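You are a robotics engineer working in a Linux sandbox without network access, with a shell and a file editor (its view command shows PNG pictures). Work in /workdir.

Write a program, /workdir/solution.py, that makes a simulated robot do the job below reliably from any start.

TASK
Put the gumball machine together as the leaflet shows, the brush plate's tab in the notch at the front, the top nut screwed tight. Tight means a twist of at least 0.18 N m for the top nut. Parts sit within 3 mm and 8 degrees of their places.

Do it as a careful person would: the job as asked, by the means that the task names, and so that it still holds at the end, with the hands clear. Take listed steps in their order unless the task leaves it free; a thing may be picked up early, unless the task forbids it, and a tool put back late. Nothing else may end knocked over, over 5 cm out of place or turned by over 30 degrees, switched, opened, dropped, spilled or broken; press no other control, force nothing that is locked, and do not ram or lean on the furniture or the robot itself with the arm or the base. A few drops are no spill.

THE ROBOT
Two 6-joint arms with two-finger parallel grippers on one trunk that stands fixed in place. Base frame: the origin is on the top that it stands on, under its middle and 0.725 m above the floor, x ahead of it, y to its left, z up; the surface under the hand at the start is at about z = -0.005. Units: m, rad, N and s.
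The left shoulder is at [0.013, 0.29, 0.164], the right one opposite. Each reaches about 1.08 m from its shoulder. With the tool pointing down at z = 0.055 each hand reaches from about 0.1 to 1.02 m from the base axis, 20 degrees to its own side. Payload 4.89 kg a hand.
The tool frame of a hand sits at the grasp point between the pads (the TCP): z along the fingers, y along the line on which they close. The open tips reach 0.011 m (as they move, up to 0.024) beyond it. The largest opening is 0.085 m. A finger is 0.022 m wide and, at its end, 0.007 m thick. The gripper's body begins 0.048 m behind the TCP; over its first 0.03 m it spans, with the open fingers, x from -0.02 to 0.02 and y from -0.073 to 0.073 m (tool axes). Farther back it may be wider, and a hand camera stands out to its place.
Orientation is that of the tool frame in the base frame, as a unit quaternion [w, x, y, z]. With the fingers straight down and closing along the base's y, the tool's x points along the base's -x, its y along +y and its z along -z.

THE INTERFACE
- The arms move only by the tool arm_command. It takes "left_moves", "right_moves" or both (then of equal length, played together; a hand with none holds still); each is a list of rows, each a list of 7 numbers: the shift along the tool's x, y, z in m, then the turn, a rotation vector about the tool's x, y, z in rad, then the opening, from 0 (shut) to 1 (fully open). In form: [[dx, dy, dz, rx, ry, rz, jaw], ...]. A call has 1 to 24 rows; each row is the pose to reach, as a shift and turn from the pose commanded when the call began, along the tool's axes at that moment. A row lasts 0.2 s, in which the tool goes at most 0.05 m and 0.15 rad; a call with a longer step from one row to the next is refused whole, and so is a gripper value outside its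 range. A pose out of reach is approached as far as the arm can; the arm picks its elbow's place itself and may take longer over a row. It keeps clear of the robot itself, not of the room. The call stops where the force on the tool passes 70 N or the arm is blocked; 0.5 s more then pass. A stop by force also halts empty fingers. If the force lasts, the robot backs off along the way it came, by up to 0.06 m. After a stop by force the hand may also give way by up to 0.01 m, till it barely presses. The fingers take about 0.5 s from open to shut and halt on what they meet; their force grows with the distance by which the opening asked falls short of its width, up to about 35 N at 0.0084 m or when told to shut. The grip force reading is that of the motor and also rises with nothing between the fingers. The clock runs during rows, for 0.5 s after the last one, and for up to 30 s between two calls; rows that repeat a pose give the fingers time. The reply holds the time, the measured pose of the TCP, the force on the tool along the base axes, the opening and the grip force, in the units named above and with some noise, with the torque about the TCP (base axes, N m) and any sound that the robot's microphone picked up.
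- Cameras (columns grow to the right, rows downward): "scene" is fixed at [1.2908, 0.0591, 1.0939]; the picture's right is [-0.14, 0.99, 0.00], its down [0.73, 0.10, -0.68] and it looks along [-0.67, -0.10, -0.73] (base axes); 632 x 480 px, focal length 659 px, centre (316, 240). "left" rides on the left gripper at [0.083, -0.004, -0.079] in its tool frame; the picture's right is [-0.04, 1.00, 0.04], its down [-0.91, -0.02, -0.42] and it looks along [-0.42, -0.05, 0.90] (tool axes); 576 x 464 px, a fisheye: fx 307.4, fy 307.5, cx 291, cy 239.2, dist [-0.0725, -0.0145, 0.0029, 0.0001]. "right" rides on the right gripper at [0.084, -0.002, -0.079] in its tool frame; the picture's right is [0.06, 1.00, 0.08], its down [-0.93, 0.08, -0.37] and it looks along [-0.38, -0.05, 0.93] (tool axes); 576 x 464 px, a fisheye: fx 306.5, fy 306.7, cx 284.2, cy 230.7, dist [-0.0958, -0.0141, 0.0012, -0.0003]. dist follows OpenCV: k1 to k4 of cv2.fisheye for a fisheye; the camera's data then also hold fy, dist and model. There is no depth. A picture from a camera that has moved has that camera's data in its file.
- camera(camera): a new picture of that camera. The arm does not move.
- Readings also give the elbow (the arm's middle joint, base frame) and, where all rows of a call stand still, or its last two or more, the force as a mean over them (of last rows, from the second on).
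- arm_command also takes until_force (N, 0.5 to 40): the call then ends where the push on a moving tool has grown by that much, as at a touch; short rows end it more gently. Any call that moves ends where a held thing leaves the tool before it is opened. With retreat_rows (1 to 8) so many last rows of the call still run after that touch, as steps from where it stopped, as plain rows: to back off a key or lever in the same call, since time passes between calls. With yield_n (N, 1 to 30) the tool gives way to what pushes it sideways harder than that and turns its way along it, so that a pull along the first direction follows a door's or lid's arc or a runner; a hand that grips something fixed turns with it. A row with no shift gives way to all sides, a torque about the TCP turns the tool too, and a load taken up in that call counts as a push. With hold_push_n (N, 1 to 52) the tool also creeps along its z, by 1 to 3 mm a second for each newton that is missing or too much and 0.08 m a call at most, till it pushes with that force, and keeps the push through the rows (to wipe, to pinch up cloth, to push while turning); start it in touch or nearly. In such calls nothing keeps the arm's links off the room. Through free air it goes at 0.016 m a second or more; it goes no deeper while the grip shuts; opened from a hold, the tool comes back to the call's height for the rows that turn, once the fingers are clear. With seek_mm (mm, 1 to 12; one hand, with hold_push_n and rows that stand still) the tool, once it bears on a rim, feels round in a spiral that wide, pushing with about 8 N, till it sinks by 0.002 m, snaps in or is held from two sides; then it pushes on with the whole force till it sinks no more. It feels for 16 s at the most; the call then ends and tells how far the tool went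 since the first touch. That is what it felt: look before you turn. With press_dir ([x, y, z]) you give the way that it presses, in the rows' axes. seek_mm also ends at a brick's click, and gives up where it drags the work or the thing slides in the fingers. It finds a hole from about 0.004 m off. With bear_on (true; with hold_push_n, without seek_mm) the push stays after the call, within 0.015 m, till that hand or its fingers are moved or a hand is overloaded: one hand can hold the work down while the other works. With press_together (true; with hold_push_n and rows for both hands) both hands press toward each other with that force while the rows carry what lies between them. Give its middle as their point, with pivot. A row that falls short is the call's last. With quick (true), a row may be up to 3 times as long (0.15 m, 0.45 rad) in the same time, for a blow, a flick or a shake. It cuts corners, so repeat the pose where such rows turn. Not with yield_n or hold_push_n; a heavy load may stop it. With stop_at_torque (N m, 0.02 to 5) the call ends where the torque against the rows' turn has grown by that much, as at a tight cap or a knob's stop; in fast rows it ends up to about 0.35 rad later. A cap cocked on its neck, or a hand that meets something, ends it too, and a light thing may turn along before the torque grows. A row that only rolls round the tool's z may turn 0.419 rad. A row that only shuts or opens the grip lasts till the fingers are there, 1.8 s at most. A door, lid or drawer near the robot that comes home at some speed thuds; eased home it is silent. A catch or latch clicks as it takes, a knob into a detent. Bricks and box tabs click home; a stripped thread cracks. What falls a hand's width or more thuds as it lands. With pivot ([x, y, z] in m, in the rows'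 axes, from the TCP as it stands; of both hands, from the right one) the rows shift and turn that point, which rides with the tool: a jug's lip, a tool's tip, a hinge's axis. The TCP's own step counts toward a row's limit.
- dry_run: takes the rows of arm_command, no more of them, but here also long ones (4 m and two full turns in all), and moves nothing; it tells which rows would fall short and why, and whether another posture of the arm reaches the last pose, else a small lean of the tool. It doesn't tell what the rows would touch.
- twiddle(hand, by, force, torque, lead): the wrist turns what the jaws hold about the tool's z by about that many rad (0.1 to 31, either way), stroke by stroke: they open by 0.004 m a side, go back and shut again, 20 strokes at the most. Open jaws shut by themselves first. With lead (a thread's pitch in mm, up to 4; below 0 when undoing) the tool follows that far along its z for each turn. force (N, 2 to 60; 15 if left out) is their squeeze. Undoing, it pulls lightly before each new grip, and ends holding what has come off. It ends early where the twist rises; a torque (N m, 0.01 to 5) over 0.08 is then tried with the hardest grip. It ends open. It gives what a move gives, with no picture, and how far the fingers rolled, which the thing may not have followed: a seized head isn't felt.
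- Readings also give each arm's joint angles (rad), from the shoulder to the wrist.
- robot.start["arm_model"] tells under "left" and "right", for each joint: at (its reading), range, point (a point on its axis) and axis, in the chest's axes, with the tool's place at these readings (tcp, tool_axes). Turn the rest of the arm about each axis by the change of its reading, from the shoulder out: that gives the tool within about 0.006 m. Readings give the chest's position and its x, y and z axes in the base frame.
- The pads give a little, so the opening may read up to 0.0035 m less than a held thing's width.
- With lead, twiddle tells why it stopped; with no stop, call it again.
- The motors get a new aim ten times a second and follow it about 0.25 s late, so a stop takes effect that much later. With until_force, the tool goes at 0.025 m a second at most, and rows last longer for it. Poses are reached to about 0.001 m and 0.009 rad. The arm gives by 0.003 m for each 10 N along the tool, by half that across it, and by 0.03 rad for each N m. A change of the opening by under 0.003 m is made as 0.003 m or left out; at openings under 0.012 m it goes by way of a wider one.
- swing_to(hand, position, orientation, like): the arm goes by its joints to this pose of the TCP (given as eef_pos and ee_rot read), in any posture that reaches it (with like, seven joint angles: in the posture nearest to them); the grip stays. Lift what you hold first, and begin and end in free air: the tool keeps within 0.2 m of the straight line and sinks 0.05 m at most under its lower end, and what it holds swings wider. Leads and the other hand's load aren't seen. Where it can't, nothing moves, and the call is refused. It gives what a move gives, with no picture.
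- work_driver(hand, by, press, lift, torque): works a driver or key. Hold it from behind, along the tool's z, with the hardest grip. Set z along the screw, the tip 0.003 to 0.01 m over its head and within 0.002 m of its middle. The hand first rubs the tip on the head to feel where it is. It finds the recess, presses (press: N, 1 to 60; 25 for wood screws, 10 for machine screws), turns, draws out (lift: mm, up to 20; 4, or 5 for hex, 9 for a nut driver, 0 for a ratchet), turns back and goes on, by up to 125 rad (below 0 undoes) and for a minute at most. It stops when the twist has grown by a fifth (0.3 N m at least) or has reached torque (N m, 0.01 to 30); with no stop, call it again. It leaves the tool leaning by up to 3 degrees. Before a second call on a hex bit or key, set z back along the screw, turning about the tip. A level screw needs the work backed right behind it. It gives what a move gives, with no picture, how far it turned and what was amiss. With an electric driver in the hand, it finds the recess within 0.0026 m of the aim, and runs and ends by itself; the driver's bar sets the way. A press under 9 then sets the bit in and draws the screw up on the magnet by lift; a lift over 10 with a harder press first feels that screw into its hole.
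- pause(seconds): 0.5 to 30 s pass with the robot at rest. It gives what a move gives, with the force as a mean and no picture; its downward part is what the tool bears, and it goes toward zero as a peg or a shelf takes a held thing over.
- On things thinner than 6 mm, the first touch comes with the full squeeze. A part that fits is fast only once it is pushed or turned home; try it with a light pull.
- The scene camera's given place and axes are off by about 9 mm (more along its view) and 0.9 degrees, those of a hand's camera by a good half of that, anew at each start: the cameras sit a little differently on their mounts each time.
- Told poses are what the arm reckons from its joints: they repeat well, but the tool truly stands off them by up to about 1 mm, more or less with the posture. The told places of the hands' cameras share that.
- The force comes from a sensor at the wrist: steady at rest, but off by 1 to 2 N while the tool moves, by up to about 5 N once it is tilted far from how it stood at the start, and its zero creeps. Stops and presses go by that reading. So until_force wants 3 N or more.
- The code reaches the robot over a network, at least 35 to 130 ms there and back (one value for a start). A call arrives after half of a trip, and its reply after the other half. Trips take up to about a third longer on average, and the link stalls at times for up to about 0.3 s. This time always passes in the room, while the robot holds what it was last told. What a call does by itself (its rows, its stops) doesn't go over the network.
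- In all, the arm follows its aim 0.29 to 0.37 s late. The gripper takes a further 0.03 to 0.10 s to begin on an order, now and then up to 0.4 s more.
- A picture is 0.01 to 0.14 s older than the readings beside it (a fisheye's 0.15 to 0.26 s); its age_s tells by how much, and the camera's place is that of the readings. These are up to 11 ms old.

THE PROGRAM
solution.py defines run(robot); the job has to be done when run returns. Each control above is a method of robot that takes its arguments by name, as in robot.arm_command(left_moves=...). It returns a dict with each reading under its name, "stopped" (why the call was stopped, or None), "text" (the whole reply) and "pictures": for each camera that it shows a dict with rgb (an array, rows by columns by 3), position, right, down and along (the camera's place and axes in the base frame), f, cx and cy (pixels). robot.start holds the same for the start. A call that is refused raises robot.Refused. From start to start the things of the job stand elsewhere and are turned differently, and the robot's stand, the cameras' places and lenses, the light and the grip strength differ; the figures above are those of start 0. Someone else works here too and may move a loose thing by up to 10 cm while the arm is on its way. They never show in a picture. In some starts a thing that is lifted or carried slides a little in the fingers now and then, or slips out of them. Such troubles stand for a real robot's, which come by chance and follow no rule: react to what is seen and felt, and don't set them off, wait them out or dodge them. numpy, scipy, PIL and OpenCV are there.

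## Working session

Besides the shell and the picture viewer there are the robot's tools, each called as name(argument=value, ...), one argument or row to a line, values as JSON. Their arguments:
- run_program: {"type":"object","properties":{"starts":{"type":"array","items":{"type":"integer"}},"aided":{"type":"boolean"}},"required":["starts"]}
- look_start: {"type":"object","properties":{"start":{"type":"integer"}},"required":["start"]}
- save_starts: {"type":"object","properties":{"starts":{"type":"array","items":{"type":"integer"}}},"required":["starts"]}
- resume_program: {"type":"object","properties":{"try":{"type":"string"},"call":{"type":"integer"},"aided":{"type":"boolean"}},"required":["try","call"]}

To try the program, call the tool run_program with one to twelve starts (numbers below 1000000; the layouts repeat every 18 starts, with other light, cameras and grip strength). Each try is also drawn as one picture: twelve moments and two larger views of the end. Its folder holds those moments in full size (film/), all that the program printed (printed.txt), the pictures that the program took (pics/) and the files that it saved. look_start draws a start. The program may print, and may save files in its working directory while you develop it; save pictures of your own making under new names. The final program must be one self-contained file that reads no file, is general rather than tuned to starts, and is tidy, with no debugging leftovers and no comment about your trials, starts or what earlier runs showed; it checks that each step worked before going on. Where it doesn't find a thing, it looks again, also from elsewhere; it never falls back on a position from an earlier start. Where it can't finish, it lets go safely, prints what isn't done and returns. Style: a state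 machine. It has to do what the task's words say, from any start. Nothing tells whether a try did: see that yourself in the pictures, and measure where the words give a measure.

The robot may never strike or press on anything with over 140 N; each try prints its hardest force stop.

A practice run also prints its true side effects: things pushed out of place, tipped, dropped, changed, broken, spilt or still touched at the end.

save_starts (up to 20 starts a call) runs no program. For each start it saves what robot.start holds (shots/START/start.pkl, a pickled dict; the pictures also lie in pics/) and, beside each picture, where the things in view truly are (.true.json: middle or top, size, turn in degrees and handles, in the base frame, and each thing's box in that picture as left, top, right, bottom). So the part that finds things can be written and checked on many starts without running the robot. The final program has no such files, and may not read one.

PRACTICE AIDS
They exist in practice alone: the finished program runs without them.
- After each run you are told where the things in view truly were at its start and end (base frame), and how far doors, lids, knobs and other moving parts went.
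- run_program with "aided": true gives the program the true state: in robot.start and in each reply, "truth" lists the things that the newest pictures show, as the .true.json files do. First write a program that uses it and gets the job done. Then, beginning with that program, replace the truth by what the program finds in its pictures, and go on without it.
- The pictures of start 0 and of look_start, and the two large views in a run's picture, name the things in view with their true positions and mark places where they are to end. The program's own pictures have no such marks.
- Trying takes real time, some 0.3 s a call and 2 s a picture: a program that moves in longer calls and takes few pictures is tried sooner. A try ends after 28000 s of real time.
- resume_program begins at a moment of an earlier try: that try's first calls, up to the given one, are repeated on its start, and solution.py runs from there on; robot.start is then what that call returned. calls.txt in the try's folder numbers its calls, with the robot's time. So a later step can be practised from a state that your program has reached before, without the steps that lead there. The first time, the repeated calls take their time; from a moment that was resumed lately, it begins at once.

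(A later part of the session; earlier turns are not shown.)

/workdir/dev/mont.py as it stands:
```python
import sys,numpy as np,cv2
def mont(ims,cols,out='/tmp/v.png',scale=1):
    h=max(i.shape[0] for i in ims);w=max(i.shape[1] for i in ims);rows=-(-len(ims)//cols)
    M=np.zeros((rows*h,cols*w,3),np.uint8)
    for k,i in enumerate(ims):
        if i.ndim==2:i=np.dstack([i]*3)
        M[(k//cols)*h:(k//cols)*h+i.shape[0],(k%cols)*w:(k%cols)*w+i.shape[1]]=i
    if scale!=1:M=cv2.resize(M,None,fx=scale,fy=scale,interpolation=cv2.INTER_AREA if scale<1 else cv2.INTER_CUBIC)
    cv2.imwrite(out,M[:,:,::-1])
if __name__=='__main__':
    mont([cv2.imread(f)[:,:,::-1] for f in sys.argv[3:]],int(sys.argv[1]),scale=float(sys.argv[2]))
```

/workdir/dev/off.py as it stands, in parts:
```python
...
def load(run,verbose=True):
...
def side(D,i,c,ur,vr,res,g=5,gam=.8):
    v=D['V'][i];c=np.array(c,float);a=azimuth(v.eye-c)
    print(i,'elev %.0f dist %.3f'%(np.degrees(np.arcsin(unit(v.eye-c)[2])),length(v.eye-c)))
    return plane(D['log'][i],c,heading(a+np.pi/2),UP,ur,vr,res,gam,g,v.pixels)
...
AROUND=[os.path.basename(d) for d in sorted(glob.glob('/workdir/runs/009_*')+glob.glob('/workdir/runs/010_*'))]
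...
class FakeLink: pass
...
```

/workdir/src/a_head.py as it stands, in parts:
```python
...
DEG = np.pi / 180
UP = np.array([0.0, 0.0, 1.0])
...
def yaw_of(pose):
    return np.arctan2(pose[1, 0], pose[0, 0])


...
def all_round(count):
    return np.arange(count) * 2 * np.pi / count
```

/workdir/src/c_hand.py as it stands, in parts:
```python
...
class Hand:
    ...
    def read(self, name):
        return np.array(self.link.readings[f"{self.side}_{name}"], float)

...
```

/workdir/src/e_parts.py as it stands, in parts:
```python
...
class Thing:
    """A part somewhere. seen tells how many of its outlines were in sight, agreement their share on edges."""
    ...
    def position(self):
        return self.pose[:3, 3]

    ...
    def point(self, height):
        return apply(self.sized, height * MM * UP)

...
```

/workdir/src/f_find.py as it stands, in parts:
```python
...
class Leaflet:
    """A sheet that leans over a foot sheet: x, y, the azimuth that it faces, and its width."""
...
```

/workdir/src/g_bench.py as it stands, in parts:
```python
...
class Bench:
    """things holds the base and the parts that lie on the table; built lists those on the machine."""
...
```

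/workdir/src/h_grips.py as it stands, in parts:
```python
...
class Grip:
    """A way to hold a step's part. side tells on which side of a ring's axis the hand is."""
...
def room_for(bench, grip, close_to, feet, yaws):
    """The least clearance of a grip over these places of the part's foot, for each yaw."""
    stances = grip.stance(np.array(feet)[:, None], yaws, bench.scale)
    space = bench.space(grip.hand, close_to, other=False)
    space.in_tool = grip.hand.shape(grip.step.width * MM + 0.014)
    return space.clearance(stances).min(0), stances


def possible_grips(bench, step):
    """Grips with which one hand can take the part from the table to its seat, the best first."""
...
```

```bash
cd /workdir && cat src/e_parts.py
```

```text
# ---------------------------------------------------------------------------------------------
# The parts' outlines, and their fit to pictures
#
# Sizes here are in mm, for a machine of scale 1; the true scale is found at each start. A part's
# frame lies on its axis at its foot, with z up and x toward the front (notch, tab).
# ---------------------------------------------------------------------------------------------

def circle(radius, squareness=2):
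    """A contour round the axis; a radius below zero makes it that of a hole."""
    ring = heading(np.sign(radius) * np.linspace(0, 2 * np.pi, int(np.clip(abs(radius) * 2.5, 25, 73))))[:, :2]
    return abs(radius) * ring / np.linalg.norm(ring, squareness, axis=1, keepdims=True)


def polyline(*corners, step=3):
    legs = [np.linspace(first, last, int(length(np.subtract(last, first)) / step) + 2)[:-1]
            for first, last in zip(corners, corners[1:])]
    return np.concatenate(legs + [corners[-1:]])


def arc(radius, first, last):
    return radius * heading(np.linspace(first, last, int((last - first) / 4) + 2) * DEG)[:, :2]


def at_height(contour, height):
    return np.column_stack([contour, np.full(len(contour), height)])


@dataclass
class Rim:
    """A level edge, by its contour with the material on the left."""
    contour: np.ndarray
    height: float
    shade: tuple

    def edges(self, eye):
        corners = MM * at_height(self.contour, self.height)
        along = unit(np.diff(corners, axis=0))
        return Edges((corners[1:] + corners[:-1]) / 2, along, np.cross(along, UP), self.shade)

    def support(self, normals):
        """Where planes with these normals touch the rim, if it is round."""
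        radius = length(self.contour[0]) * np.sign(self.contour[1, 1])
        return MM * (radius * unit(normals * [1, 1, 0]) + self.height * UP)


@dataclass
class Shaft:
    """The two flanks of a cylinder on the axis."""
    radius: float
    bottom: float
    top: float
    shade: tuple

    def edges(self, eye):
        count = int((self.top - self.bottom) * length(unit(eye - self.top * MM * UP)[:2]) / 2)
        spread = np.arccos(min(self.radius * MM / (length(eye[:2]) + 1e-9), 1))
        return joined([straight_edge(MM * (self.radius * side + self.bottom * UP),
                                     MM * (self.radius * side + self.top * UP), side, self.shade, count)
                       for side in heading(azimuth(eye) + np.array([-spread, spread]))])


@dataclass
class Hull:
    """The silhouette of a convex body, by its corners."""
    corners: np.ndarray
    shade: tuple
    step: float = 5

    def edges(self, eye):
        corners = MM * self.corners
        axes = np.linalg.svd((corners.mean(0) - eye)[None])[2]
        rays = (corners - eye) @ axes.T
        order = cv2.convexHull(np.float32(rays[:, 1:] / rays[:, :1]), returnPoints=False)[:, 0]
        sides = corners[np.roll(order, -1)] - corners[order]
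        ends = np.cumsum(length(sides))
        way = np.arange(0, ends[-1], self.step * MM)
        side = np.searchsorted(ends, way)
        along = unit(sides[side])
        points = (corners[order] + sides)[side] - (ends[side] - way)[:, None] * along
        outward = np.cross(along, unit(points - eye))
        return Edges(points, along, outward * np.sign(outward @ (eye - corners.mean(0)))[:, None], self.shade)


@dataclass
class Ball:
    """A sphere on the axis, of which only a belt is there."""
    radius: float
    middle: float
    belt: float
    shade: tuple

    def edges(self, eye):
        centre, radius = self.middle * MM * UP, self.radius * MM
        toward, share = unit(eye - centre), min(radius / length(eye - centre), 1)
        ring = heading(all_round(120))[:, :2] @ np.linalg.svd(toward[None])[2][1:]
        outward = share * toward + np.sqrt(1 - share ** 2) * ring
        edges = Edges(centre + radius * outward, np.cross(toward, ring), outward, self.shade)
        return edges[np.abs(outward[:, 2]) * self.radius < self.belt / 2]

    def support(self, normals):
        return MM * (self.middle * UP + self.radius * normals)


@dataclass(eq=False)
class Part:
    """mark is the round feature by which the part is found; column (radius, top) hides what lies behind it."""
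    name: str
    radius: float
    height: float
    features: list
    mark: object
    column: tuple = (0, 0)
    period: int = 0
    opaque: list = ()

    def edges(self, eye):
        edges = joined([feature.edges(eye) for feature in self.features])
        (radius, top), sight = np.array(self.column) * MM, eye - edges.points
        nearest = -np.sum(edges.points[:, :2] * sight[:, :2], -1) / (length(sight[:, :2]) ** 2 + 1e-12)
        share = np.minimum(nearest, (top - edges.points[:, 2]) / np.maximum(sight[:, 2], 1e-6))
        behind = (share > 0) & (length((edges.points + share[:, None] * sight)[:, :2]) < radius)
        return edges[~behind | (length(edges.points[:, :2]) < radius + 0.5 * MM)]


def marked(name, radius, height, features, **more):
    return Part(name, radius, height, features, features[0], **more)


WHEEL = marked("candy wheel", 41.3, 27.2, [
    Rim(circle(41.3), 11.3, WHITE), Rim(circle(-3.3), 27.2, BRIGHT),
    *(Rim(circle(-10.6) + 26.3 * out[:2], 11.3, WHITE) for out in heading(all_round(3)))], period=120,
    opaque=[(circle(43)[::3], 0, 12)])
PLATE = Part("brush plate", 45.3, 16.9, [
    Rim(circle(-8.25), 16.9, BRIGHT), Rim(circle(12), 16.9, ANY),
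    Rim(arc(41.2, -73, -8), 1.8, ANY), Rim(arc(41.2, 8, 73), 1.8, ANY),
    Rim(polyline((41.5, -4.5), (45.2, -4.5), (45.2, 4.5), (41.5, 4.5), step=1.5), 1.8, ANY),
    Rim(polyline((10.6, 39.8), (-2.5, 13.5), step=2), 1.8, ANY),
    Rim(polyline((-2.5, -13.5), (10.6, -39.8), step=2), 1.8, ANY)],
    Rim(circle(41.2), 1.8, NOT_GREEN), column=(12.2, 16.9), period=360,
    opaque=[(np.concatenate([arc(47, -78, 78)[::3], circle(14)[::3]]), 0, 4), (circle(13.5), 0, 17)])
SLEEVE = marked("rod sleeve", 14.3, 80, [
    Rim(circle(14.3), 3.4, YELLOW), Shaft(7.15, 15, 80, YELLOW), Rim(circle(7.15), 80, YELLOW),
    Rim(circle(-3.15), 80, BRIGHT)], column=(7.5, 80), opaque=[(circle(16), 0, 4), (circle(8.5), 0, 80)])
GASKET = marked("gasket", 54.4, 7.4, [Rim(circle(54.4), 6.6, BLUE), Rim(circle(-46.2), 6.6, BLUE)],
                opaque=[(np.concatenate([circle(56)[at:at + 7:3], circle(45)[at:at + 7:3]]), 0, 7.4)
                        for at in range(0, 72, 6)])
GLOBE = Part("globe", 67, 115, [Ball(63.9, 57.6, 84, DARK_LINE)], Ball(66.7, 57.6, 84, SHADOW))
LID = marked("lid", 52.7, 31, [Rim(circle(52.7), 9, RED), Rim(circle(-3.2), 31, BRIGHT)],
             opaque=[(circle(54.5)[::3], 4, 10)])
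NUT = Part("top nut", 12, 23.6, [Rim(circle(11.05), 23.5, ANY)], Rim(circle(11.05), 23.5, NOT_GREEN),
           opaque=[(circle(13), 0, 24)])
BODY = np.concatenate([at_height(circle(65.6, 3.8), 1), at_height(circle(65.6, 3.8), 8),
                       at_height(circle(58.3, 4.1), 68.3)])
BASE = Part("base", 82, 227, [Rim(circle(43.95), 93.3, PALE_LINE), Shaft(2.8, 150, 227, ANY),
                              Rim(circle(2.45), 226.5, ANY), Hull(BODY, RED)], Rim(circle(42.3), 93.3, RED), period=90)


@dataclass
class Thing:
    """A part somewhere. seen tells how many of its outlines were in sight, agreement their share on edges."""
    part: Part
    pose: np.ndarray
    scale: float
    seen: float = 0.0
    agreement: float = 0.0

    @property
    def position(self):
        return self.pose[:3, 3]

    @property
    def sized(self):
        return self.pose @ np.diag([self.scale] * 3 + [1])

    def point(self, height):
        return apply(self.sized, height * MM * UP)

    def balls(self):
        """Balls (x, y, z, radius) that cover it."""
        radius, half = self.part.radius, self.part.height / 2
        size = max(min(radius, half), 15)
        centres = (half * UP + max(radius - size, 0) * heading(all_round(8))
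                   + max(half - size, 0) * np.outer(np.linspace(-1, 1, 8), UP))
        return at_height(apply(self.sized, MM * centres), 1.2 * size * self.scale * MM)

    def solids(self):
        """Corners of convex bodies that cover what can't be seen through."""
        return [apply(self.sized, MM * np.concatenate([at_height(contour, height) for height in heights]))
                for contour, *heights in self.part.opaque]

    def outline(self, view):
        """The edges that a view can show of it, with their pixels and normals, and their share of all."""
        edges = self.part.edges(apply(inverse(self.pose), view.eye) / self.scale)
        pixels, normals = edges.seen(view, self.sized)
        clear = sample(view.clear, pixels, cv2.INTER_NEAREST) > 0
        return edges[clear], pixels[clear], normals[clear], clear.mean()

    def promise(self, views, reach):
        """How much of an edge its outline finds when it is shifted within reach."""
        total = 0.0
        for view in views:
            edges, pixels, normals, share = self.outline(view)
            if share > 0.3:
                pixels += best_shift(view, pixels, normals, edges.shades, self.in_pixels(view, reach))
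                total += np.sqrt(np.clip(edge_strength(view, pixels, normals, edges.shades), 0, 40)).mean()
        return total

    def in_pixels(self, view, size):
        return np.ceil(size * view.lens.focal[0] / length(view.eye - self.point(self.part.height / 2)))

    def judged(self, views):
        """The thing with its agreement: edges count where they lie on the outline and run along it."""
        seen = agreed = 0.0
        for view in views:
            edges, pixels, normals, share = self.outline(view)
            if share > 0.3:
                found, strength = nearest_edges(view, pixels, normals, edges.shades, 1.5)
                across = np.abs(edge_strength(view, found, normals @ QUARTER_TURN, edges.shades))
                seen += share
                agreed += share * np.mean(np.clip((strength - 1.5 * across - 1) / 3, 0, 1))
        return replace(self, seen=seen, agreement=agreed / (seen + 1e-9))

    def fitted(self, views, spread, reach, pivot=None):
        """The thing moved onto the edges that the views show within reach of its outline.

        spread tells how far it may shift (3 numbers) and turn (3) in the pivot's frame, and grow (1).
        """
        pivot = frame(self.position) if pivot is None else pivot
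        spread = np.array(spread, float)
        free = np.eye(7)[spread > 0]

        def moved(values):
            change = values @ free
            return replace(self, pose=pivot @ small_pose(change) @ inverse(pivot) @ self.pose,
                           scale=self.scale + change[6])

        def misses(values):
            sized = moved(values).sized
            return np.concatenate([np.sum((view.pixels(apply(sized, points)) - found) * normals, -1)
                                   for view, points, found, normals in matches] + [[]])

        values = np.zeros(len(free))
        for leap, step, tolerance in ((reach, 3, 2.0), (0, 3, 1.0), (0, 2, 0.6), (0, 2, 0.4)):
            thing, matches = moved(values), []
            for view in views:
                edges, pixels, normals, share = thing.outline(view)
                if share > 0.3:
                    if leap:
                        pixels += best_shift(view, pixels, normals, edges.shades, thing.in_pixels(view, leap))
                    found, strength = nearest_edges(view, pixels, normals, edges.shades, step)
                    matches.append((view, *(array[strength > 2] for array in (edges.points, found, normals))))
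            values = least_squares(misses, values, spread[spread > 0], tolerance, 2)
        return moved(values).judged(views)
```

```bash
cd /workdir && cat src/f_find.py src/g_bench.py src/h_grips.py
```

```text
# ---------------------------------------------------------------------------------------------
# The search for things on the table
# ---------------------------------------------------------------------------------------------

MAP_CORNER, MAP_CELL, MAP_SHAPE = np.array([-0.3, -1.2]), 0.003, (500, 800)


def votes(view, part, scale, table):
    """A map of the table: each edge in the view votes for the place where the part's mark would touch it."""
    image = view.smooth @ np.float32(part.mark.shade[:3])
    slopes = [np.int16(cv2.Sobel(image, -1, *order)) for order in ((1, 0), (0, 1))]
    rows, columns = np.nonzero(cv2.Canny(*slopes, 10, 16, L2gradient=True) * view.clear)
    pixels, outward = np.column_stack([columns, rows]), -unit(np.dstack(slopes)[rows, columns])
    rays = view.rays(pixels)
    normals = unit(np.cross(view.rays(pixels + outward @ QUARTER_TURN), rays))
    starts = view.eye - scale * part.mark.support(normals)
    distances = (table - starts[:, 2]) / np.minimum(rays[:, 2], -0.01)
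    cells = (starts[:, :2] + distances[:, None] * rays[:, :2] - MAP_CORNER) / MAP_CELL
    on_table = sample(view.table, pixels + 4 * outward, cv2.INTER_NEAREST) > 0
    weights = distances * np.where(on_table | (part is BASE), 1, 0.15)
    return np.histogram2d(*cells.T, MAP_SHAPE, [(-0.5, size - 0.5) for size in MAP_SHAPE], weights=weights)[0]


def likely_places(views, part, scale, table):
    """Places where the part may stand, the likeliest first."""
    tally = np.float32(sum(votes(view, part, scale, table) for view in views))
    width = 1 + part.radius / 70
    tally = cv2.GaussianBlur(tally, (0, 0), width) - cv2.GaussianBlur(tally, (0, 0), 4 * width)
    peaks = np.argwhere((tally == cv2.dilate(tally, np.ones((9, 9)))) & (tally > 0.1 * tally.max()))
    return at_height(MAP_CORNER + MAP_CELL * peaks[np.argsort(-tally[tuple(peaks.T)])], table)


def share_of(views, points, mask):
    """The share of the points, over all views that have them in sight, at which a view's mask is set."""
    hits = sights = 0
    for view in views:
        pixels = view.pixels(points)
        clear = sample(view.clear, pixels, cv2.INTER_NEAREST) > 0
        hits, sights = hits + np.sum(sample(mask(view), pixels, cv2.INTER_NEAREST)[clear] > 0), sights + clear.sum()
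    return hits / max(sights, 1)


def merit(thing, views):
    """How sure it is that the thing stands there: its edges agree, and bare table lies round it."""
    def share(radius, height, mask):
        return share_of(views, apply(thing.sized, at_height(circle(radius), height) * MM), mask)

    bare = share(thing.part.radius + 10, 0, lambda view: view.table)
    coloured = thing.part is not LID or share(35, 14, lambda view: view.red) > 0.4
    return coloured * thing.agreement * min(1, 0.3 + 1.6 * bare) * min(1, thing.seen + 0.3)


def nearest_views(views, thing):
    return sorted((view for view in views if thing.outline(view)[3] > 0.5),
                  key=lambda view: length(view.eye - thing.position))[:5]


def search(views, part, scale, table, allowed, loose=False):
    """The part on the table, at a place that is allowed, or None. With loose, scale and table are guesses."""
    spread = (0.01, 0.01, 0.005 * loose, 0, 0, 0.2 * bool(part.period), 0.05 * loose)
    best, least = None, 0.5
    for place in list(filter(allowed, likely_places(views, part, scale, table)))[:10]:
        things = [Thing(part, upright(place, yaw * DEG), scale) for yaw in np.arange(0, part.period or 1, 6)]
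        nearest = nearest_views(views, things[0])
        if len(nearest) > 1 or (nearest and length(nearest[0].eye - place) < 0.45):
            thing = max(things, key=lambda thing: thing.promise(nearest[:3], 0.003)).fitted(nearest, spread, 0.005)
            if merit(thing, nearest) > least:
                best, least = thing, merit(thing, nearest)
    return best


@dataclass
class Leaflet:
    """A sheet that leans over a foot sheet: x, y, the azimuth that it faces, and its width."""
    x: float
    y: float
    facing: float
    width: float

    FRONT = np.array([0.229, 0, 0])                             # in widths; both sheets begin here
    SHEETS = np.array([(-0.364, 0, 0.632), (-0.458, 0, 0)])

    def placed(self, points):
        return apply(upright((self.x, self.y, -0.005), self.facing), self.width * np.array(points))

    def corners(self, margin=0.0):
        """The corners of both sheets (2 x 4 x 3, in widths), grown by a margin."""
        grown = margin / self.width
        return np.array([[self.FRONT + far * sheet + (2 * far - 1) * grown * unit(sheet) + (0, side * (0.5 + grown), 0)
                          for far, side in ((0, -1), (0, 1), (1, 1), (1, -1))] for sheet in self.SHEETS])

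    def border(self, margin):
        corners = self.corners(margin)
        return np.linspace(corners, np.roll(corners, 1, 1), 9, axis=1)[:, 1:-1].reshape(2, -1, 3)

    def planes(self):
        slopes = np.array([0, 30, 60, 90, 120, 145, 171.5])[:, None] * DEG
        normals = np.concatenate([np.cos(slopes) * heading(self.facing) + np.sin(slopes) * UP,
                                  heading(self.facing + np.array([-1, 1]) * np.pi / 2)])
        return np.column_stack([normals, np.max(self.placed(self.corners()) @ normals.T, (0, 1))])

    def contrast(self, views, margin):
        """How much more like paper the views look just inside of its outline than just outside."""
        inside, outside = (self.placed(self.border(side * margin)).reshape(-1, 3) for side in (-1, 1))
        eyes = np.array([view.eye for view in views])[:, None]
        rays, free = outside - eyes, True
        for corners in self.placed(self.corners()):
            sides = np.cross(corners - eyes, np.roll(corners, 1, 0) - eyes) @ rays.transpose(0, 2, 1)
            free = free & (np.abs(np.sign(sides).sum(1)) < 4)
        total, count = 0, 20
        for view, chosen in zip(views, free):
            pixels = view.pixels([inside[chosen], outside[chosen]])
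            clear = sample(view.clear, pixels, cv2.INTER_NEAREST).all(0)
            total, count = total + np.sum((1, -1) @ sample(view.paper, pixels)[:, clear]), count + clear.sum()
        return total / count


def find_leaflets(views):
    cell = 0.02
    grid = MAP_CORNER - 0.2 + cell * np.moveaxis(np.indices((85, 140)), 0, -1)
    layers = []
    for height in np.arange(-0.04, 0.33, cell):
        pixels = [view.pixels(np.insert(grid, 2, height, -1)) for view in views]
        clear = np.array([sample(view.clear, at, cv2.INTER_NEAREST) for view, at in zip(views, pixels)])
        paper = np.array([sample(view.paper, at) for view, at in zip(views, pixels)])
        layers.append((np.sum(clear * paper, 0) / (clear.sum(0) + 0.5)) ** 2)
    templates = [Leaflet(0, 0, facing, 0.42) for facing in all_round(48)]
    scores = np.array([sum(-side * np.roll(layers[z + 2], (-x, -y), (0, 1)) for side in (-1, 1)
                           for x, y, z in np.rint(leaflet.placed(leaflet.border(0.035 * side)[0]) / cell).astype(int))
                       for leaflet in templates])
    peaks = np.argwhere(scores == ndimage.maximum_filter(scores, 7, mode="wrap"))
    fits = []
    for turn, row, column in peaks[np.argsort(-scores[tuple(peaks.T)])[:10]]:
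        values = np.array([*grid[row, column], templates[turn].facing, 0.42])
        for margin in (0.025, 0.01):
            fit = optimize.minimize(
                lambda values: -Leaflet(*values).contrast(views, margin), values, method="Nelder-Mead",
                options=dict(initial_simplex=values + margin * np.eye(5, 4, -1) * [1, 1, 4, 1], maxfev=70))
            values = fit.x
        leaflet = Leaflet(*values)
        face = leaflet.placed([leaflet.border(-margin)[0] for margin in np.linspace(0.02, 0.12, 8)])
        fits.append((-fit.fun * min(1, share_of(views, face, lambda view: view.ink) / 0.1), leaflet))
    leaflets = []
    for score, leaflet in sorted(fits, key=lambda fit: -fit[0]):
        if score > 0.3 and all(np.hypot(leaflet.x - other.x, leaflet.y - other.y) > 0.3 for other in leaflets):
            leaflets.append(leaflet)
    return leaflets


# ---------------------------------------------------------------------------------------------
# The bench: what stands where, and how the arms get about
# ---------------------------------------------------------------------------------------------

PARTS = (WHEEL, PLATE, SLEEVE, GASKET, GLOBE, LID, NUT)
HIGH_WRIST = 0.66


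class Bench:
    """things holds the base and the parts that lie on the table; built lists those on the machine."""

    def __init__(self, robot):
        self.link = Link(robot)
        self.hands = [Hand(self.link, side) for side in ("left", "right")]
        self.scale, self.table = 1.06, -0.005
        self.things, self.built, self.leaflets = {}, [], []

    def other(self, hand):
        return self.hands[hand is self.hands[0]]

    def view(self, hand, picture):
        balls = np.concatenate([hand.balls()[:2 + len(ARM_BALLS)], self.other(hand).balls(), MAST_BALLS])
        fingers = [apply(hand.pose(), corners) for corners in finger_solids(hand.read("width"))]
        return View(picture, hand.lens, balls, fingers)

    def look(self, hand):
        return self.view(hand, self.link.call("camera", camera=hand.side)["pictures"][hand.side])

    # Moving

    def space(self, hand, close_to=None, load=None, other=True):
        """The room for a hand. load is a thing in its tool frame; without other, that arm can make way."""
        posts = []
        for part, thing in self.things.items():
            sizes = [(part.radius, part.height)]
            if part is BASE:
                sizes = [(80, 70), (48, 98), (8, 236)] + [(67, 200)] * (GLOBE in self.built)
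            posts += [(*thing.position[:2], radius * self.scale * MM, thing.point(height)[2], part is close_to)
                      for radius, height in sizes]
        return Space(hand.arm, hand.shape(), load.balls() if load else np.zeros((0, 4)), self.table, posts,
                     [leaflet.planes() for leaflet in self.leaflets], self.other(hand).balls()[:None if other else 3])

    def travel(self, hand, stance, close_to=None, load=None):
        path = self.space(hand, close_to, load).path(hand.stance(), stance)
        if path is None:
            raise Trouble(f"no free way for the {hand.side} arm")
        hand.follow(path, 0.14 if load else 0.2)

    def make_way(self, hand, stances):
        """Put the other arm where it leaves this hand room for these stances and the ways between them."""
        idle = self.other(hand)
        route = np.concatenate([np.linspace(*leg, 6) for leg in itertools.pairwise([hand.stance(), *stances])])
        centres, radii = hand.arm.balls(route, hand.shape())
        parked = np.array([idle.stance()] + [(swing, reach, HIGH_WRIST, idle.stance()[TURN], 0)
                                             for swing in np.arange(-2.6, 2.61, 0.13) for reach in (0.2, 0.4)])
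        idle_centres, idle_radii = idle.arm.balls(parked, idle.shape())
        room = np.min(ball_gaps(idle_centres, centres.reshape(-1, 3), np.tile(radii, len(route))) - idle_radii, 1)
        space = self.space(idle)
        turning = np.linspace(parked * [0, 1, 1, 1, 1] + parked[0] * [1, 0, 0, 0, 0], parked, 12)[2:]
        free = self.space(idle, other=False).clearance(turning).min(0) > 0.02
        worth = np.minimum(room, 0.12) - 0.03 * np.abs(parked[:, SWING] - parked[0, SWING]) - 1.0 * ~free
        for best in np.argsort(-worth)[:3]:
            if worth[best] < min(room[0], 0.12) + 0.005:
                return
            path = space.path(parked[0], parked[best])
            if path:
                return idle.follow(path, 0.2)

    def look_at(self, point, distance, hands=None, taken=()):
        """A view of a point from above, from as far as can be from the views that were taken."""
        options = []
        for hand in hands or self.hands:
            yaws, leans = (values.ravel() for values in np.meshgrid(all_round(24), np.array([0, 25, 45]) * DEG))
            axes = tool_axes(yaws, leans)
            eyes = point - distance * axes @ hand.mount[:3, 2]
            stances = hand.arm.stance(eyes - axes @ hand.mount[:3, 3], yaws, leans)
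            room = self.space(hand, other=False).clearance(stances)
            worth = 4 * np.minimum(room, 0.04) - 0.06 * length((stances - hand.stance()) * STANCE_METRES)
            worth += np.min([length(eyes - view.eye) for view in taken] or [0], 0)
            options += [(worth[at], hand, stances[at]) for at in np.flatnonzero(room > 0.012)]
        for _, hand, stance in sorted(options, key=lambda option: -option[0])[:12:3]:
            with contextlib.suppress(Trouble):
                self.make_way(hand, [stance])
                self.travel(hand, stance)
                return self.look(hand)
        raise Trouble("no place to look from")

    # Finding

    def look_round(self):
        """Raise both hands over all that may stand on the table, look about, and calibrate the cameras."""
        views = {hand: [self.view(hand, self.link.robot.start["pictures"][hand.side])] for hand in self.hands}
        for hand in self.hands:
            start, high = hand.stance(), hand.stance()
            high[HEIGHT] = HIGH_WRIST
            upward = np.linspace(start, high, 12)
            high[REACH] = np.clip(start[REACH], 0.3, 0.58) if start[REACH] > 0 else -0.22
            hand.follow([start, *upward[hand.arm.joints(upward)[1]][-1:], high], 0.2)
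        for hand, own in views.items():
            stance = hand.stance()
            sense = 1 if stance[TURN] > 0 else -1
            for turn, lean in ((2.2, 40), (1.1, -5), (0, 45), (-1.1, -5), (-2.2, 40)):
                stance[[TURN, LEAN]] = sense * turn, lean * DEG
                with contextlib.suppress(Trouble):
                    self.travel(hand, stance)
                    own.append(self.look(hand))
            self.draw_in(hand)
            calibrate_aim(own)
            calibrate_place(own, hand.mount, hand.read("width"))
            for view in own:
                view.clear = view.unblocked()
            calibrate_colour(own)
        return sum(views.values(), [])

    def draw_in(self, hand):
        """Bring the hand upright and near its shoulder; an arm that reaches backward comes round to the front."""
        stance = hand.stance()
        backward = stance[REACH] < 0
        stance[[REACH, HEIGHT, LEAN]] = (-0.2, 0.74, 0) if backward else (0.35, HIGH_WRIST, 0)
        self.travel(hand, stance)
        if backward:
            stance[REACH] = 0.2
            hand.swing_to(stance)

    def may_lie(self, part, place):
        """A part of this machine lies near its base (other nuts lie farther off), and not in another thing."""
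        apart = {other: length((thing.position - place)[:2]) for other, thing in self.things.items()
                 if other is not part}
        return (apart.get(BASE, 0) < (0.48 if part is NUT else 0.65)
                and all(distance > other.radius * MM * (0.85 if other in (BASE, PLATE) else 1)
                        for other, distance in apart.items()))

    def find(self, part, views, near=None, loose=False):
        """Search the views for a part, anywhere or near a place; whether it was found."""
        def allowed(place):
            return self.may_lie(part, place) and (near is None or length((place - near)[:2]) < 0.16)

        thing = search(views, part, self.scale, self.table, allowed, loose)
        if thing:
            self.things[part] = thing
        return bool(thing)

    def hunt(self, parts, views, middle):
        """Find these parts, looking from ever more places round the middle where they don't show."""
        spots = [middle + reach * out for reach, count in ((0, 1), (0.2, 5), (0.4, 9))
                 for out in heading(all_round(count))]

        def known(spot):
            points = spot + 0.07 * heading(all_round(12))
            return sum(np.mean(sample(view.clear * (view.paper < 0.5), view.pixels(points), cv2.INTER_NEAREST))
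                       / length(view.eye - spot) ** 2 for view in views)

        missing = [part for part in parts if not self.find(part, views)]
        while missing and spots:
            spots.sort(key=known)
            with contextlib.suppress(Trouble):
                views.append(self.look_at(spots.pop(0), 0.36 if {BASE, GLOBE}.isdisjoint(missing) else 0.46))
                missing = [part for part in missing if not self.find(part, views)]
        if missing:
            raise Trouble("not found: " + ", ".join(part.name for part in missing))

    def survey(self):
        views = self.look_round()
        self.leaflets = find_leaflets(views)
        plain = [self.things[part] for part in (BASE, WHEEL, LID, GASKET) if self.find(part, views, loose=True)]
        if plain:
            self.scale, self.table = np.median([(thing.scale, thing.position[2]) for thing in plain], 0)
        self.find(GLOBE, views)
        self.hunt([BASE], views, np.array([0.45, 0, self.table]))
        self.hunt([GLOBE, WHEEL, LID, GASKET, SLEEVE, PLATE, NUT], views + self.measure_base(views),
                  self.things[BASE].position)

    def measure_base(self, far_views=()):
        """Take the base's size, height and front from close by; the views that were taken for it."""
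        views = []
        face = at_height(polyline((61, -15), (61, 15)), 45) * MM
        while len(views) < 6:
            views.append(self.look_at(self.things[BASE].point(70), 0.34, taken=views))
            base = self.things[BASE].fitted(views, (0.01, 0.01, 0.001, 0, 0, 0.1, 0.005), 0.006)
            if base.judged(views[-1:]).agreement < 0.4:
                views = views[-1:]
                self.hunt([BASE], views, base.position)
                far_views = []
                continue
            sides = [replace(base, pose=base.pose @ upright((0, 0, 0), turn)) for turn in all_round(4)]
            chrome = [np.mean([0.5] + [1 - red for view in [*views, *far_views] for red in face_colours(side, view)])
                      for side in sides]
            if len(views) >= 3 and np.diff(np.sort(chrome))[-1] > 0.25:
                self.things[BASE] = sides[np.argmax(chrome)]
                self.scale, self.table = base.scale, base.position[2]
                return views
        raise Trouble("the front of the base was not made out")


def face_colours(base, view):
    """Which points on the base's front are red in a view: on the coin plate, none are."""
    points = at_height(polyline((62, -15), (62, 15)), 42) * MM
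    facing = unit(apply(inverse(base.pose), view.eye) - points * base.scale)[:, 0] > 0.12
    pixels = view.pixels(apply(base.sized, points))
    return np.float32(sample(view.red, pixels, cv2.INTER_NEAREST))[
        facing & (sample(view.clear, pixels, cv2.INTER_NEAREST) > 0)]


# ---------------------------------------------------------------------------------------------
# How each part is held, and where it goes (mm at scale 1)
# ---------------------------------------------------------------------------------------------

@dataclass
class Step:
    part: Part
    leans: tuple        # degrees; the hand leans so that the rod passes it by
    width: float        # of what the pads close on
    aside: float        # of the grip from the part's axis: rings are taken by their wall
    low: float          # height of the pads' lowest point on the part
    entry: float        # height on the machine at which the part's foot meets its guide
    seat: float         # height on the machine at which it ends


STEPS = [
    Step(WHEEL, (50,), 14, 0, 12.3, 227, 69.5),
    Step(PLATE, (50,), 24, 0, 6, 227, 81),
    Step(SLEEVE, (40, 50), 14.3, 0, 58, 227, 97),
    Step(GASKET, (42, 50), 8.2, 50.3, 2, 94, 69.5),
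    Step(GLOBE, (0, 15), 4, 48.3, 104, 94, 77),
    Step(LID, (40, 20, 0), 23.8, 0, 20.5, 227, 185.5),
    Step(NUT, (0,), 24, 0, 12, 227, 216)]
HOVER = 0.1


@dataclass
class Grip:
    """A way to hold a step's part. side tells on which side of a ring's axis the hand is."""
    hand: Hand
    step: Step
    lean: float
    side: int
    pick_yaw: float = 0.0
    place_yaw: float = 0.0

    def stance(self, foot, yaw, scale):
        """The stances that hold the part upright with its foot there; foot and yaw broadcast."""
        axes = tool_axes(yaw, self.lean)
        edge = -PAD_HALF_WIDTH * min(1, self.lean / (45 * DEG))
        on_axis = (edge, -self.side * self.step.aside * scale * MM, pad_tip(self.step.width * scale * MM))
        rise = self.step.low * scale * MM + (edge + PAD_HALF_WIDTH) * np.sin(self.lean)
        return self.hand.arm.stance(foot + rise * UP - axes @ on_axis, yaw, self.lean)


def room_for(bench, grip, close_to, feet, yaws):
    """The least clearance of a grip over these places of the part's foot, for each yaw."""
    stances = grip.stance(np.array(feet)[:, None], yaws, bench.scale)
    space = bench.space(grip.hand, close_to, other=False)
    space.in_tool = grip.hand.shape(grip.step.width * MM + 0.014)
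    return space.clearance(stances).min(0), stances


def possible_grips(bench, step):
    """Grips with which one hand can take the part from the table to its seat, the best first."""
    thing, base, yaws = bench.things[step.part], bench.things[BASE], all_round(48)
    turns = yaws
    if step.part.period:
        turns = yaw_of(base.pose) - yaw_of(thing.pose) + np.arange(0, 360, step.part.period) * DEG
    options = []
    for hand, lean, side in itertools.product(bench.hands, step.leans, (1, -1) if step.aside else (0,)):
        grip = Grip(hand, step, lean * DEG, side)
        pick_room, picks = room_for(bench, grip, step.part, [thing.position, thing.position + HOVER * UP], yaws)
        place_room, places = room_for(bench, grip, BASE, [base.point(step.seat), base.point(250)], yaws + turns[0])
        ends = (np.arange(48)[:, None] + np.rint((turns - turns[0]) / yaws[1]).astype(int)) % 48
        room = np.minimum(pick_room[:, None], place_room[ends])
        pick_turn, place_turn = picks[0, :, TURN, None], places[0, ends, TURN]
        worth = (np.minimum(room, 0.035) + 0.1 * np.minimum(place_room[ends], 0.06) - 0.004 * step.leans.index(lean)
                 - 0.001 * (np.abs(pick_turn - place_turn) + 0.5 * pick_turn ** 2 + place_turn ** 2))
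        pick, turn = np.unravel_index(np.argmax(worth), worth.shape)
        if room[pick, turn] > 0.004:
            options.append((worth[pick, turn], room[pick, turn],
                            replace(grip, pick_yaw=yaws[pick], place_yaw=yaws[pick] + turns[turn])))
    return sorted(options, key=lambda option: -option[0])
```

```bash
cd /workdir && cat dev/off.py dev/t_plan.py dev/harness.py; ls runs; cat solution.py | wc -l
```

```text
import pickle,sys,glob,time,os;sys.path.insert(0,'/workdir/dev')
from mont import *
for f in sorted(glob.glob('/workdir/src/*.py')): exec(compile(open(f).read(),f,'exec'))
np.set_printoptions(precision=4,suppress=True,linewidth=170)
def toolpose(p,h=None):
    r=p['readings'];h=h or p['cam'];return frame(r[h+'_eef_pos'],Rotation.from_quat(np.roll(r[h+'_ee_rot'],-1)).as_matrix())
def load(run,verbose=True):
    D=pickle.load(open(glob.glob(f'/workdir/runs/{run}*/log.pkl')[0],'rb'))
    D['lens']={c:Lens(p) for c,p in D['start']['pictures'].items() if c!='scene'}
    D['V']=[View(p,D['lens'][p['cam']]) if p['cam']!='scene' else None for p in D['log']]
    for cam in('left','right'):
        I=[i for i,p in enumerate(D['log']) if p['cam']==cam and p['tag'] in('start','around')];V=[D['V'][i] for i in I]
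        for v in V: v.clear[cv2.blur(v.rgb.max(2),(5,5))<35]=0
        n=calibrate_aim(V);m=calibrate_place(V,inverse(toolpose(D['log'][I[0]]))@V[0].told,D['log'][I[1]]['readings'][cam+'_width'])
        c=V[0].lens.correction
        if verbose: print(cam,n,m,c[:3,3]*1e3,rotation_vector(c[:3,:3])/DEG)
    return D
from cam0 import plane
def side(D,i,c,ur,vr,res,g=5,gam=.8):
    v=D['V'][i];c=np.array(c,float);a=azimuth(v.eye-c)
    print(i,'elev %.0f dist %.3f'%(np.degrees(np.arcsin(unit(v.eye-c)[2])),length(v.eye-c)))
    return plane(D['log'][i],c,heading(a+np.pi/2),UP,ur,vr,res,gam,g,v.pixels)
def top(D,i,c,a,r,res,g=5,gam=.8):
    return plane(D['log'][i],c,heading(np.array(a)),heading(np.array(a+np.pi/2)),(-r,r),(-r,r),res,gam,g,D['V'][i].pixels)
def crop(v,c,r,K):
    u=v.pixels(np.array(c));return cv2.resize(cv2.getRectSubPix(v.rgb,(2*r,2*r),tuple(map(float,np.rint(u)+.5))),None,fx=K,fy=K,interpolation=cv2.INTER_CUBIC)
def cached(run):
    """load with calibration cached"""
    d=glob.glob(f'/workdir/runs/{run}*/log.pkl')[0];f=d.replace('log.pkl','cal.pkl')
    if not os.path.exists(f):
        D=load(run);pickle.dump({c:l.correction for c,l in D['lens'].items()},open(f,'wb'));return D
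    D=pickle.load(open(d,'rb'));D['lens']={c:Lens(p) for c,p in D['start']['pictures'].items() if c!='scene'}
    for c,m in pickle.load(open(f,'rb')).items():
        if c!='scene': D['lens'][c].correction=m
    D['V']=[View(p,D['lens'][p['cam']]) if p['cam']!='scene' else None for p in D['log']];return D
AROUND=[os.path.basename(d) for d in sorted(glob.glob('/workdir/runs/009_*')+glob.glob('/workdir/runs/010_*'))]
import json,re
TRUTH=json.load(open('/workdir/dev/truth.json'))
def truth(run): return TRUTH[str(int(re.search(r'start(\d+)',glob.glob(f'/workdir/runs/{run}*')[0])[1])%18)]
def true_scale(run): return truth(run)['globe']['size'][0]/.134
def plot(x,Y,title='',step=2,w=300,h=200):
    im=np.full((h,w,3),255,np.uint8);Y=np.reshape(Y,(len(x),-1));lo,hi=Y.min(),Y.max();X=lambda x_:(x_-x[0])/(x[-1]-x[0])*(w-10)+5
    for t in np.arange(np.ceil(x[0]/step)*step,x[-1],step): cv2.line(im,(int(X(t)),14),(int(X(t)),h-12),(215,215,215));cv2.putText(im,'%g'%t,(int(X(t))-7,h-2),0,.33,(0,0,0))
    for j in range(Y.shape[1]): cv2.polylines(im,[np.c_[X(x),h-14-(Y[:,j]-lo)/(hi-lo+1e-9)*(h-30)].astype(np.int32)],False,[(255,0,0),(0,160,0),(0,0,255),(0,0,0)][j%4],1,cv2.LINE_AA)
    cv2.putText(im,f'{title} [{lo:.0f},{hi:.0f}]',(4,11),0,.4,(0,0,0));return im
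NAMES={'candy wheel':WHEEL,'brush plate':PLATE,'rod sleeve':SLEEVE,'gasket':GASKET,'globe':GLOBE,'gumball machine lid':LID,'top nut':NUT,'gumball machine base':BASE}
def true_thing(run,name):
    t=truth(run)[name];k=true_scale(run);a=(t['yaw']-90)*DEG;c=np.array(t['centre'])-{'brush plate':.0165,'gumball machine base':.0063}.get(name,0)*k*heading(np.array(a));c[2]=t['foot_top_z'][0]
    return Thing(NAMES[name],upright(c,a),k)
class FakeLink: pass
def masked(run):
    D=cached(run);R=FakeLink();R.start=D['start'];B=Bench(R)
    for h in B.hands: h.lens=D['lens'][h.side]
    for i,p in enumerate(D['log']):
        B.link.readings=p['readings']
        if p['cam']!='scene': D['V'][i]=B.view(B.hands[p['cam']=='right'],p)
    for c in('left','right'): calibrate_colour([v for p,v in zip(D['log'],D['V']) if p['cam']==c and p['tag'] in('start','around')])
    D['HV']=[v for p,v in zip(D['log'],D['V']) if p['cam']!='scene' and p['tag'] in('start','around')];D['B']=B;return D
def overlay(v,ths,r=None,size=380):
    ths=ths if isinstance(ths,list) else [ths];P=np.concatenate([t.outline(v)[1] for t in ths]);c=np.rint((P.min(0)+P.max(0))/2) if len(P) else np.array([288,232]);r=r or (int(np.ptp(P,axis=0).max()/2+8) if len(P) else 200);K=size/(2*r)
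    im=cv2.resize(cv2.getRectSubPix(v.rgb,(2*r,2*r),tuple(map(float,c+.5))),(size,size),interpolation=cv2.INTER_CUBIC)
    for t in ths:
        e,px,nr,_=t.outline(v)
        if not len(px): continue
        fo,st=nearest_edges(v,px,nr,e.shades,1.5)
        for p,s in zip(px,st): cv2.circle(im,tuple(np.rint(((p-c-.5+r)*K-.5)*8).astype(int).tolist()),8,(0,255,255) if s>3 else (255,0,255),-1,cv2.LINE_AA,3)
    return im
exec(open('/workdir/dev/off.py').read())
for r in AROUND[int(sys.argv[1])::2]:
    D=masked(r);B=D['B'];views=D['HV'];t0=time.time()
    B.leaflets=find_leaflets(views)
    plain=[B.things[p] for p in (BASE,WHEEL,LID,GASKET) if B.find(p,views,loose=True)]
    B.scale,B.table=np.median([(t.scale,t.position[2]) for t in plain],0)
    miss=[p.name for p in (BASE,GLOBE,WHEEL,LID,GASKET,SLEEVE,PLATE,NUT) if not B.find(p,views)]
    T={NAMES[n]:true_thing(r,n) for n in NAMES if n in truth(r)}
    err=max(length(B.things[p].position-t.position) for p,t in T.items() if p in B.things)
    b=B.things[BASE];sides=[replace(b,pose=b.pose@upright((0,0,0),a)) for a in all_round(4)];ch=[np.mean([.5]+[1-x for v in views for x in face_colours(s,v)]) for s in sides];B.things[BASE]=sides[np.argmax(ch)]
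    print(r[-3:],len(B.leaflets),len(plain),'ds %.3f dz %.1f err %.1f'%(B.scale-true_scale(r),(B.table-T[GLOBE].position[2])*1e3,err*1e3),miss,np.sort(ch)[2:].round(2),BASE in T and round(wrap(yaw_of(B.things[BASE].pose)-yaw_of(T[BASE].pose))/DEG),'%.0fs'%(time.time()-t0),end=' ')
    B.things.update(T);pickle.dump(({p.name:t.pose for p,t in B.things.items()},[vars(l) for l in B.leaflets],B.scale,B.table),open(f'/workdir/runs/{r}/scene.pkl','wb'))
    print(' '.join('%s%d:%.0f'%(o[0][2].hand.side[0],round(o[0][2].lean/DEG),o[0][1]*1e3) if o else 'NONE' for o in [possible_grips(B,s) for s in STEPS]))
import pickle,time
def told_pose(p): return frame(p['position'],np.column_stack([p['right'],p['down'],p['along']]))
def leaflet_planes(t):
    c=np.array(t['centre']);a=t['yaw']*DEG;u=heading(np.array(a));f=heading(np.array(a-np.pi/2));W,D,H=t['size']
    P=[(*u,u@c+W/2),(*-u,-u@c+W/2)];V=c-UP*H/2+np.array([[.229,0],[-.135,.632],[-.229,0]])*W@[f,UP]
    for a in np.radians([0,30,60,90,120,145,171.5]): n=f*np.cos(a)+UP*np.sin(a);P.append((*n,(V@n).max()))
    return np.array(P)
class Dev:
    def __init__(s,robot):
        s.link=Link(robot);s.H={h:Hand(s.link,h) for h in('left','right')};s.log=[];s.things={};s.leaf={}
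        s.note(robot.start)
        for c,p in robot.start['pictures'].items(): s.rec(c,p,'start')
        s.start={k:v for k,v in robot.start.items()}
    def note(s,r):
        for t in r.get('truth',[]):
            if t['name']=='leaflet': s.leaf[tuple(np.round(t['centre'],2))]=t
            elif t['name']=='thumb nut': s.things['thumb nut'+str(np.round(t['centre'],2))]=t
            else: s.things[t['name']]=t
    def rec(s,c,p,tag):
        p=dict(p);p.update(cam=c,tag=tag,readings={k:v for k,v in s.link.readings.items() if k not in('pictures','arm_model')});s.log.append(p)
    def pic(s,c,tag):
        r=s.link.call('camera',camera=c);s.note(r);s.rec(c,r['pictures'][c],tag)
    def other(s,h): return s.H['left' if h.side=='right' else 'right']
    def space(s,h,skip=(),known=True,load=np.zeros((0,4)),other=True):
        posts=[]
        if known:
            for n,t in s.things.items():
                if n in skip: continue
                if 'base' in n:
                    k=t['size'][2]/.232;c=np.array(t['centre'])-.0065*k*heading(np.array((t['yaw']-90)*DEG));z=t['foot_top_z'][0]
                    posts+=[(*c[:2],.082*k,z+.076*k),(*c[:2],.053*k,z+.1*k),(*c[:2],.008,z+.232*k)]
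                else: posts.append((*t['centre'][:2],max(t['size'][:2])/2,t['foot_top_z'][1]))
        return Space(h.arm,h.shape(),load,-.003,posts,[leaflet_planes(t) for t in s.leaf.values()] if known else [],s.other(h).balls() if other else s.other(h).balls()[:3])
    def go(s,h,w,speed=.2,**k):
        t=time.time();p=s.space(h,**k).path(h.stance(),w)
        if p is None: print('no path',h.side,w.round(2),round(time.time()-t,1));return False
        try: h.follow(p,speed)
        except Trouble as e: print(e,[l for l in s.link.readings['text'].split('\n') if 'reach' in l]);return False
        return True
    def around(s):
        for h in s.H.values():
            w=h.stance();g=w.copy();g[HEIGHT]=.66;u=np.linspace(w,g,12);u=u[h.arm.joints(u)[1]]
            g[REACH]=np.clip(w[REACH],.3,.58) if w[REACH]>0 else -.22
            h.follow([w,*u[-1:],g],.2)
        for h in s.H.values():
            w=h.stance();sg=-1 if w[TURN]>0 else 1
            for tu,le in((-2.2,40),(-1.1,-5),(0,45),(1.1,-5),(2.2,40)):
                w=w.copy();w[TURN]=tu*sg;w[LEAN]=le*DEG
                if s.go(h,w,known=False): s.pic(h.side,'around')
            w=w.copy();w[LEAN]=0
            if w[REACH]<0:
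                w[[REACH,HEIGHT]]=-.2,.74;s.go(h,w,known=False)
                w[REACH]=.2;T=h.arm.pose(w);q=Rotation.from_matrix(T[:3,:3]).as_quat()
                r=s.link.call('swing_to',hand=h.side,position=T[:3,3].tolist(),orientation=np.roll(q,1).tolist(),like=np.insert(h.arm.joints(w[None])[0][0],2,0).tolist())
                print(r['text'][:200],h.stance(),w)
            else:
                w[REACH]=.35;s.go(h,w,known=False)
        s.pic('scene','around')
    def viewstance(s,h,pt,dist,yaw,lean,up=.1):
        C=h.mount;R=tool_axes(yaw,lean);v=unit(C[:3,2]-up*C[:3,1])
        return h.arm.stance(np.array(pt)-R@(C[:3,3]+v*dist),yaw,lean)
    def save(s): pickle.dump(dict(log=s.log,things=s.things,leaf=s.leaf,start=s.start),open('log.pkl','wb'))
002_start13
003_start13
004_start6
006_start6
007_start6
008_start24
009_start108
009_start109
009_start110
009_start111
009_start112
009_start113
009_start114
009_start115
010_start116
010_start117
010_start118
010_start119
010_start120
010_start121
010_start122
010_start123
010_start124
010_start125
010_start8
519
```

View /workdir/start0/pics/000_scene.png

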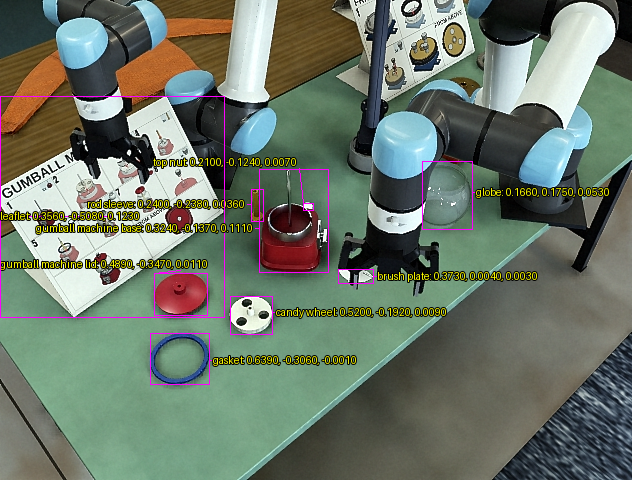

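```bash
cd /workdir && head -5 runs/008_start24/calls.txt | cut -c1-250; tail -3 runs/008_start24/calls.txt | cut -c1-250; ls runs/008_start24; cat dev/mont.py; du -sh runs; df -h . | tail -1; cat > dev/t_none.py <<'EOF'
exec(open('/workdir/dev/off.py').read())
def scene(r):
    D=pickle.load(open(f'/workdir/runs/{r}/log.pkl','rb'));R=FakeLink();R.start=D['start'];B=Bench(R);B.link.readings=D['log'][-1]['readings']
    P,L,B.scale,B.table=pickle.load(open(f'/workdir/runs/{r}/scene.pkl','rb'))
    B.things={p:Thing(p,P[p.name],B.scale) for p in (BASE,*PARTS) if p.name in P};B.leaflets=[Leaflet(**l) for l in L];return B
if __name__=='__main__':
  for r in AROUND[:18]:
    B=scene(r);base=B.things[BASE];print('layout',int(r.split('start')[1])%18,'base',base.position[:2],round(yaw_of(base.pose)/DEG))
    for s in STEPS:
        if not possible_grips(B,s):
            t=B.things[s.part];print('  ',s.part.name,t.position[:2],round(yaw_of(t.pose)/DEG))
            for h in B.hands:
                g=Grip(h,s,s.leans[0]*DEG,1 if s.aside else 0)
                a=room_for(B,g,s.part,[t.position,t.position+HOVER*UP],all_round(48))[0];b=room_for(B,g,BASE,[base.point(s.seat),base.point(250)],all_round(48))[0]
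                f=lambda a:''.join('#' if x>.004 else '_' if x==-1 else '.' for x in a)
                print('     ',h.side[0],f(a),f(b))
EOF
python dev/t_none.py
```

```text
1 1.0 s arm_command
2 2.3 s arm_command
3 6.9 s arm_command
4 7.0 s camera
5 10.7 s arm_command
97 227.8 s arm_command
98 231.5 s arm_command
99 231.5 s camera
cal.pkl
calls.txt
film
film.png
log.pkl
pics
printed.txt
solution.py
import sys,numpy as np,cv2
def mont(ims,cols,out='/tmp/v.png',scale=1):
    h=max(i.shape[0] for i in ims);w=max(i.shape[1] for i in ims);rows=-(-len(ims)//cols)
    M=np.zeros((rows*h,cols*w,3),np.uint8)
    for k,i in enumerate(ims):
        if i.ndim==2:i=np.dstack([i]*3)
        M[(k//cols)*h:(k//cols)*h+i.shape[0],(k%cols)*w:(k%cols)*w+i.shape[1]]=i
    if scale!=1:M=cv2.resize(M,None,fx=scale,fy=scale,interpolation=cv2.INTER_AREA if scale<1 else cv2.INTER_CUBIC)
    cv2.imwrite(out,M[:,:,::-1])
if __name__=='__main__':
    mont([cv2.imread(f)[:,:,::-1] for f in sys.argv[3:]],int(sys.argv[1]),scale=float(sys.argv[2]))
565M	runs
/dev/vda        252G  2.1G   80G   3% /
layout 0 base [ 0.3246 -0.1434] 95
layout 1 base [ 0.3392 -0.1695] 31
layout 2 base [ 0.379  -0.1937] 73
layout 3 base [ 0.364  -0.1942] 72
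layout 4 base [ 0.6256 -0.246 ] -49
   candy wheel [ 0.716 -0.394] -156
      l _____________....___..__________________________ _______###########__#########___________________
      r ......................___....................... ....####################__.#################....
   gasket [ 0.699 -0.649] 64
      l ________________________________________________ ______###########___######______________________
      r ...................__........................... #######################__#######################
   top nut [ 0.689 -0.059] -2
      l ####################__#####################...## ________________________________________________
      r ..........................__.................... ########################__######################
layout 5 base [ 0.3913 -0.164 ] 74
layout 6 base [ 0.6169 -0.1784] 13
   candy wheel [ 0.766 -0.24 ] 78
      l __________........___.......____________________ ______############___##########_________________
      r _________...............__..................____ ......#################..__#################....
layout 7 base [0.2679 0.0915] 12
layout 8 base [0.264  0.4736] 158
   top nut [0.342 0.241] -22
      l ######################___####################### ...............................__...............
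      r ###############################__############### ________________________________________________
layout 9 base [ 0.4036 -0.2193] 50
layout 10 base [ 0.6192 -0.1579] -58
   candy wheel [ 0.824 -0.325] 142
      l ________________..______________________________ ______############___##########_________________
      r __________.............__................_______ ________####..###########__###############....._
   brush plate [ 0.6973 -0.0158] 94
      l _____.............#.___.............____________ ______############___##########_________________
      r ____________......###.....___................___ ________#################__################...._
layout 11 base [ 0.5911 -0.2499] -1
   candy wheel [ 0.785 -0.389] -8
      l ________________________________________________ _______##########___#########___________________
      r _______...............___.................______ ......################..__....###########.......
   brush plate [ 0.7044 -0.1458] 50
      l _______###.........___..........________________ _______##########___#########___________________
      r ________.................__...................__ .....#################..__....###########.......
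   top nut [ 0.619 -0.14 ] -12
      l ...................__........................... ________________________________________________
      r .........................___.................... ########################__######################
layout 12 base [0.2803 0.3042] -169
layout 13 base [ 0.6467 -0.0771] -8
layout 14 base [ 0.3157 -0.2135] 40
layout 15 base [0.3133 0.413 ] 155
   brush plate [0.1914 0.3058] -104
      l .........______________________####............. ##############.....______________###############
      r ....______________..............___............. _______________________.....####__###########___
   top nut [0.424 0.236] 46
      l ......................___....................... ###########################___##################
      r ....###############.........##__###########..... ________________________________________________
layout 16 base [0.2725 0.0687] -66
layout 17 base [ 0.6119 -0.2779] 50
   brush plate [ 0.7197 -0.4664] -68
      l ________________________________________________ _______##########___########____________________
      r .....................___........................ ..#####################___....################..
```

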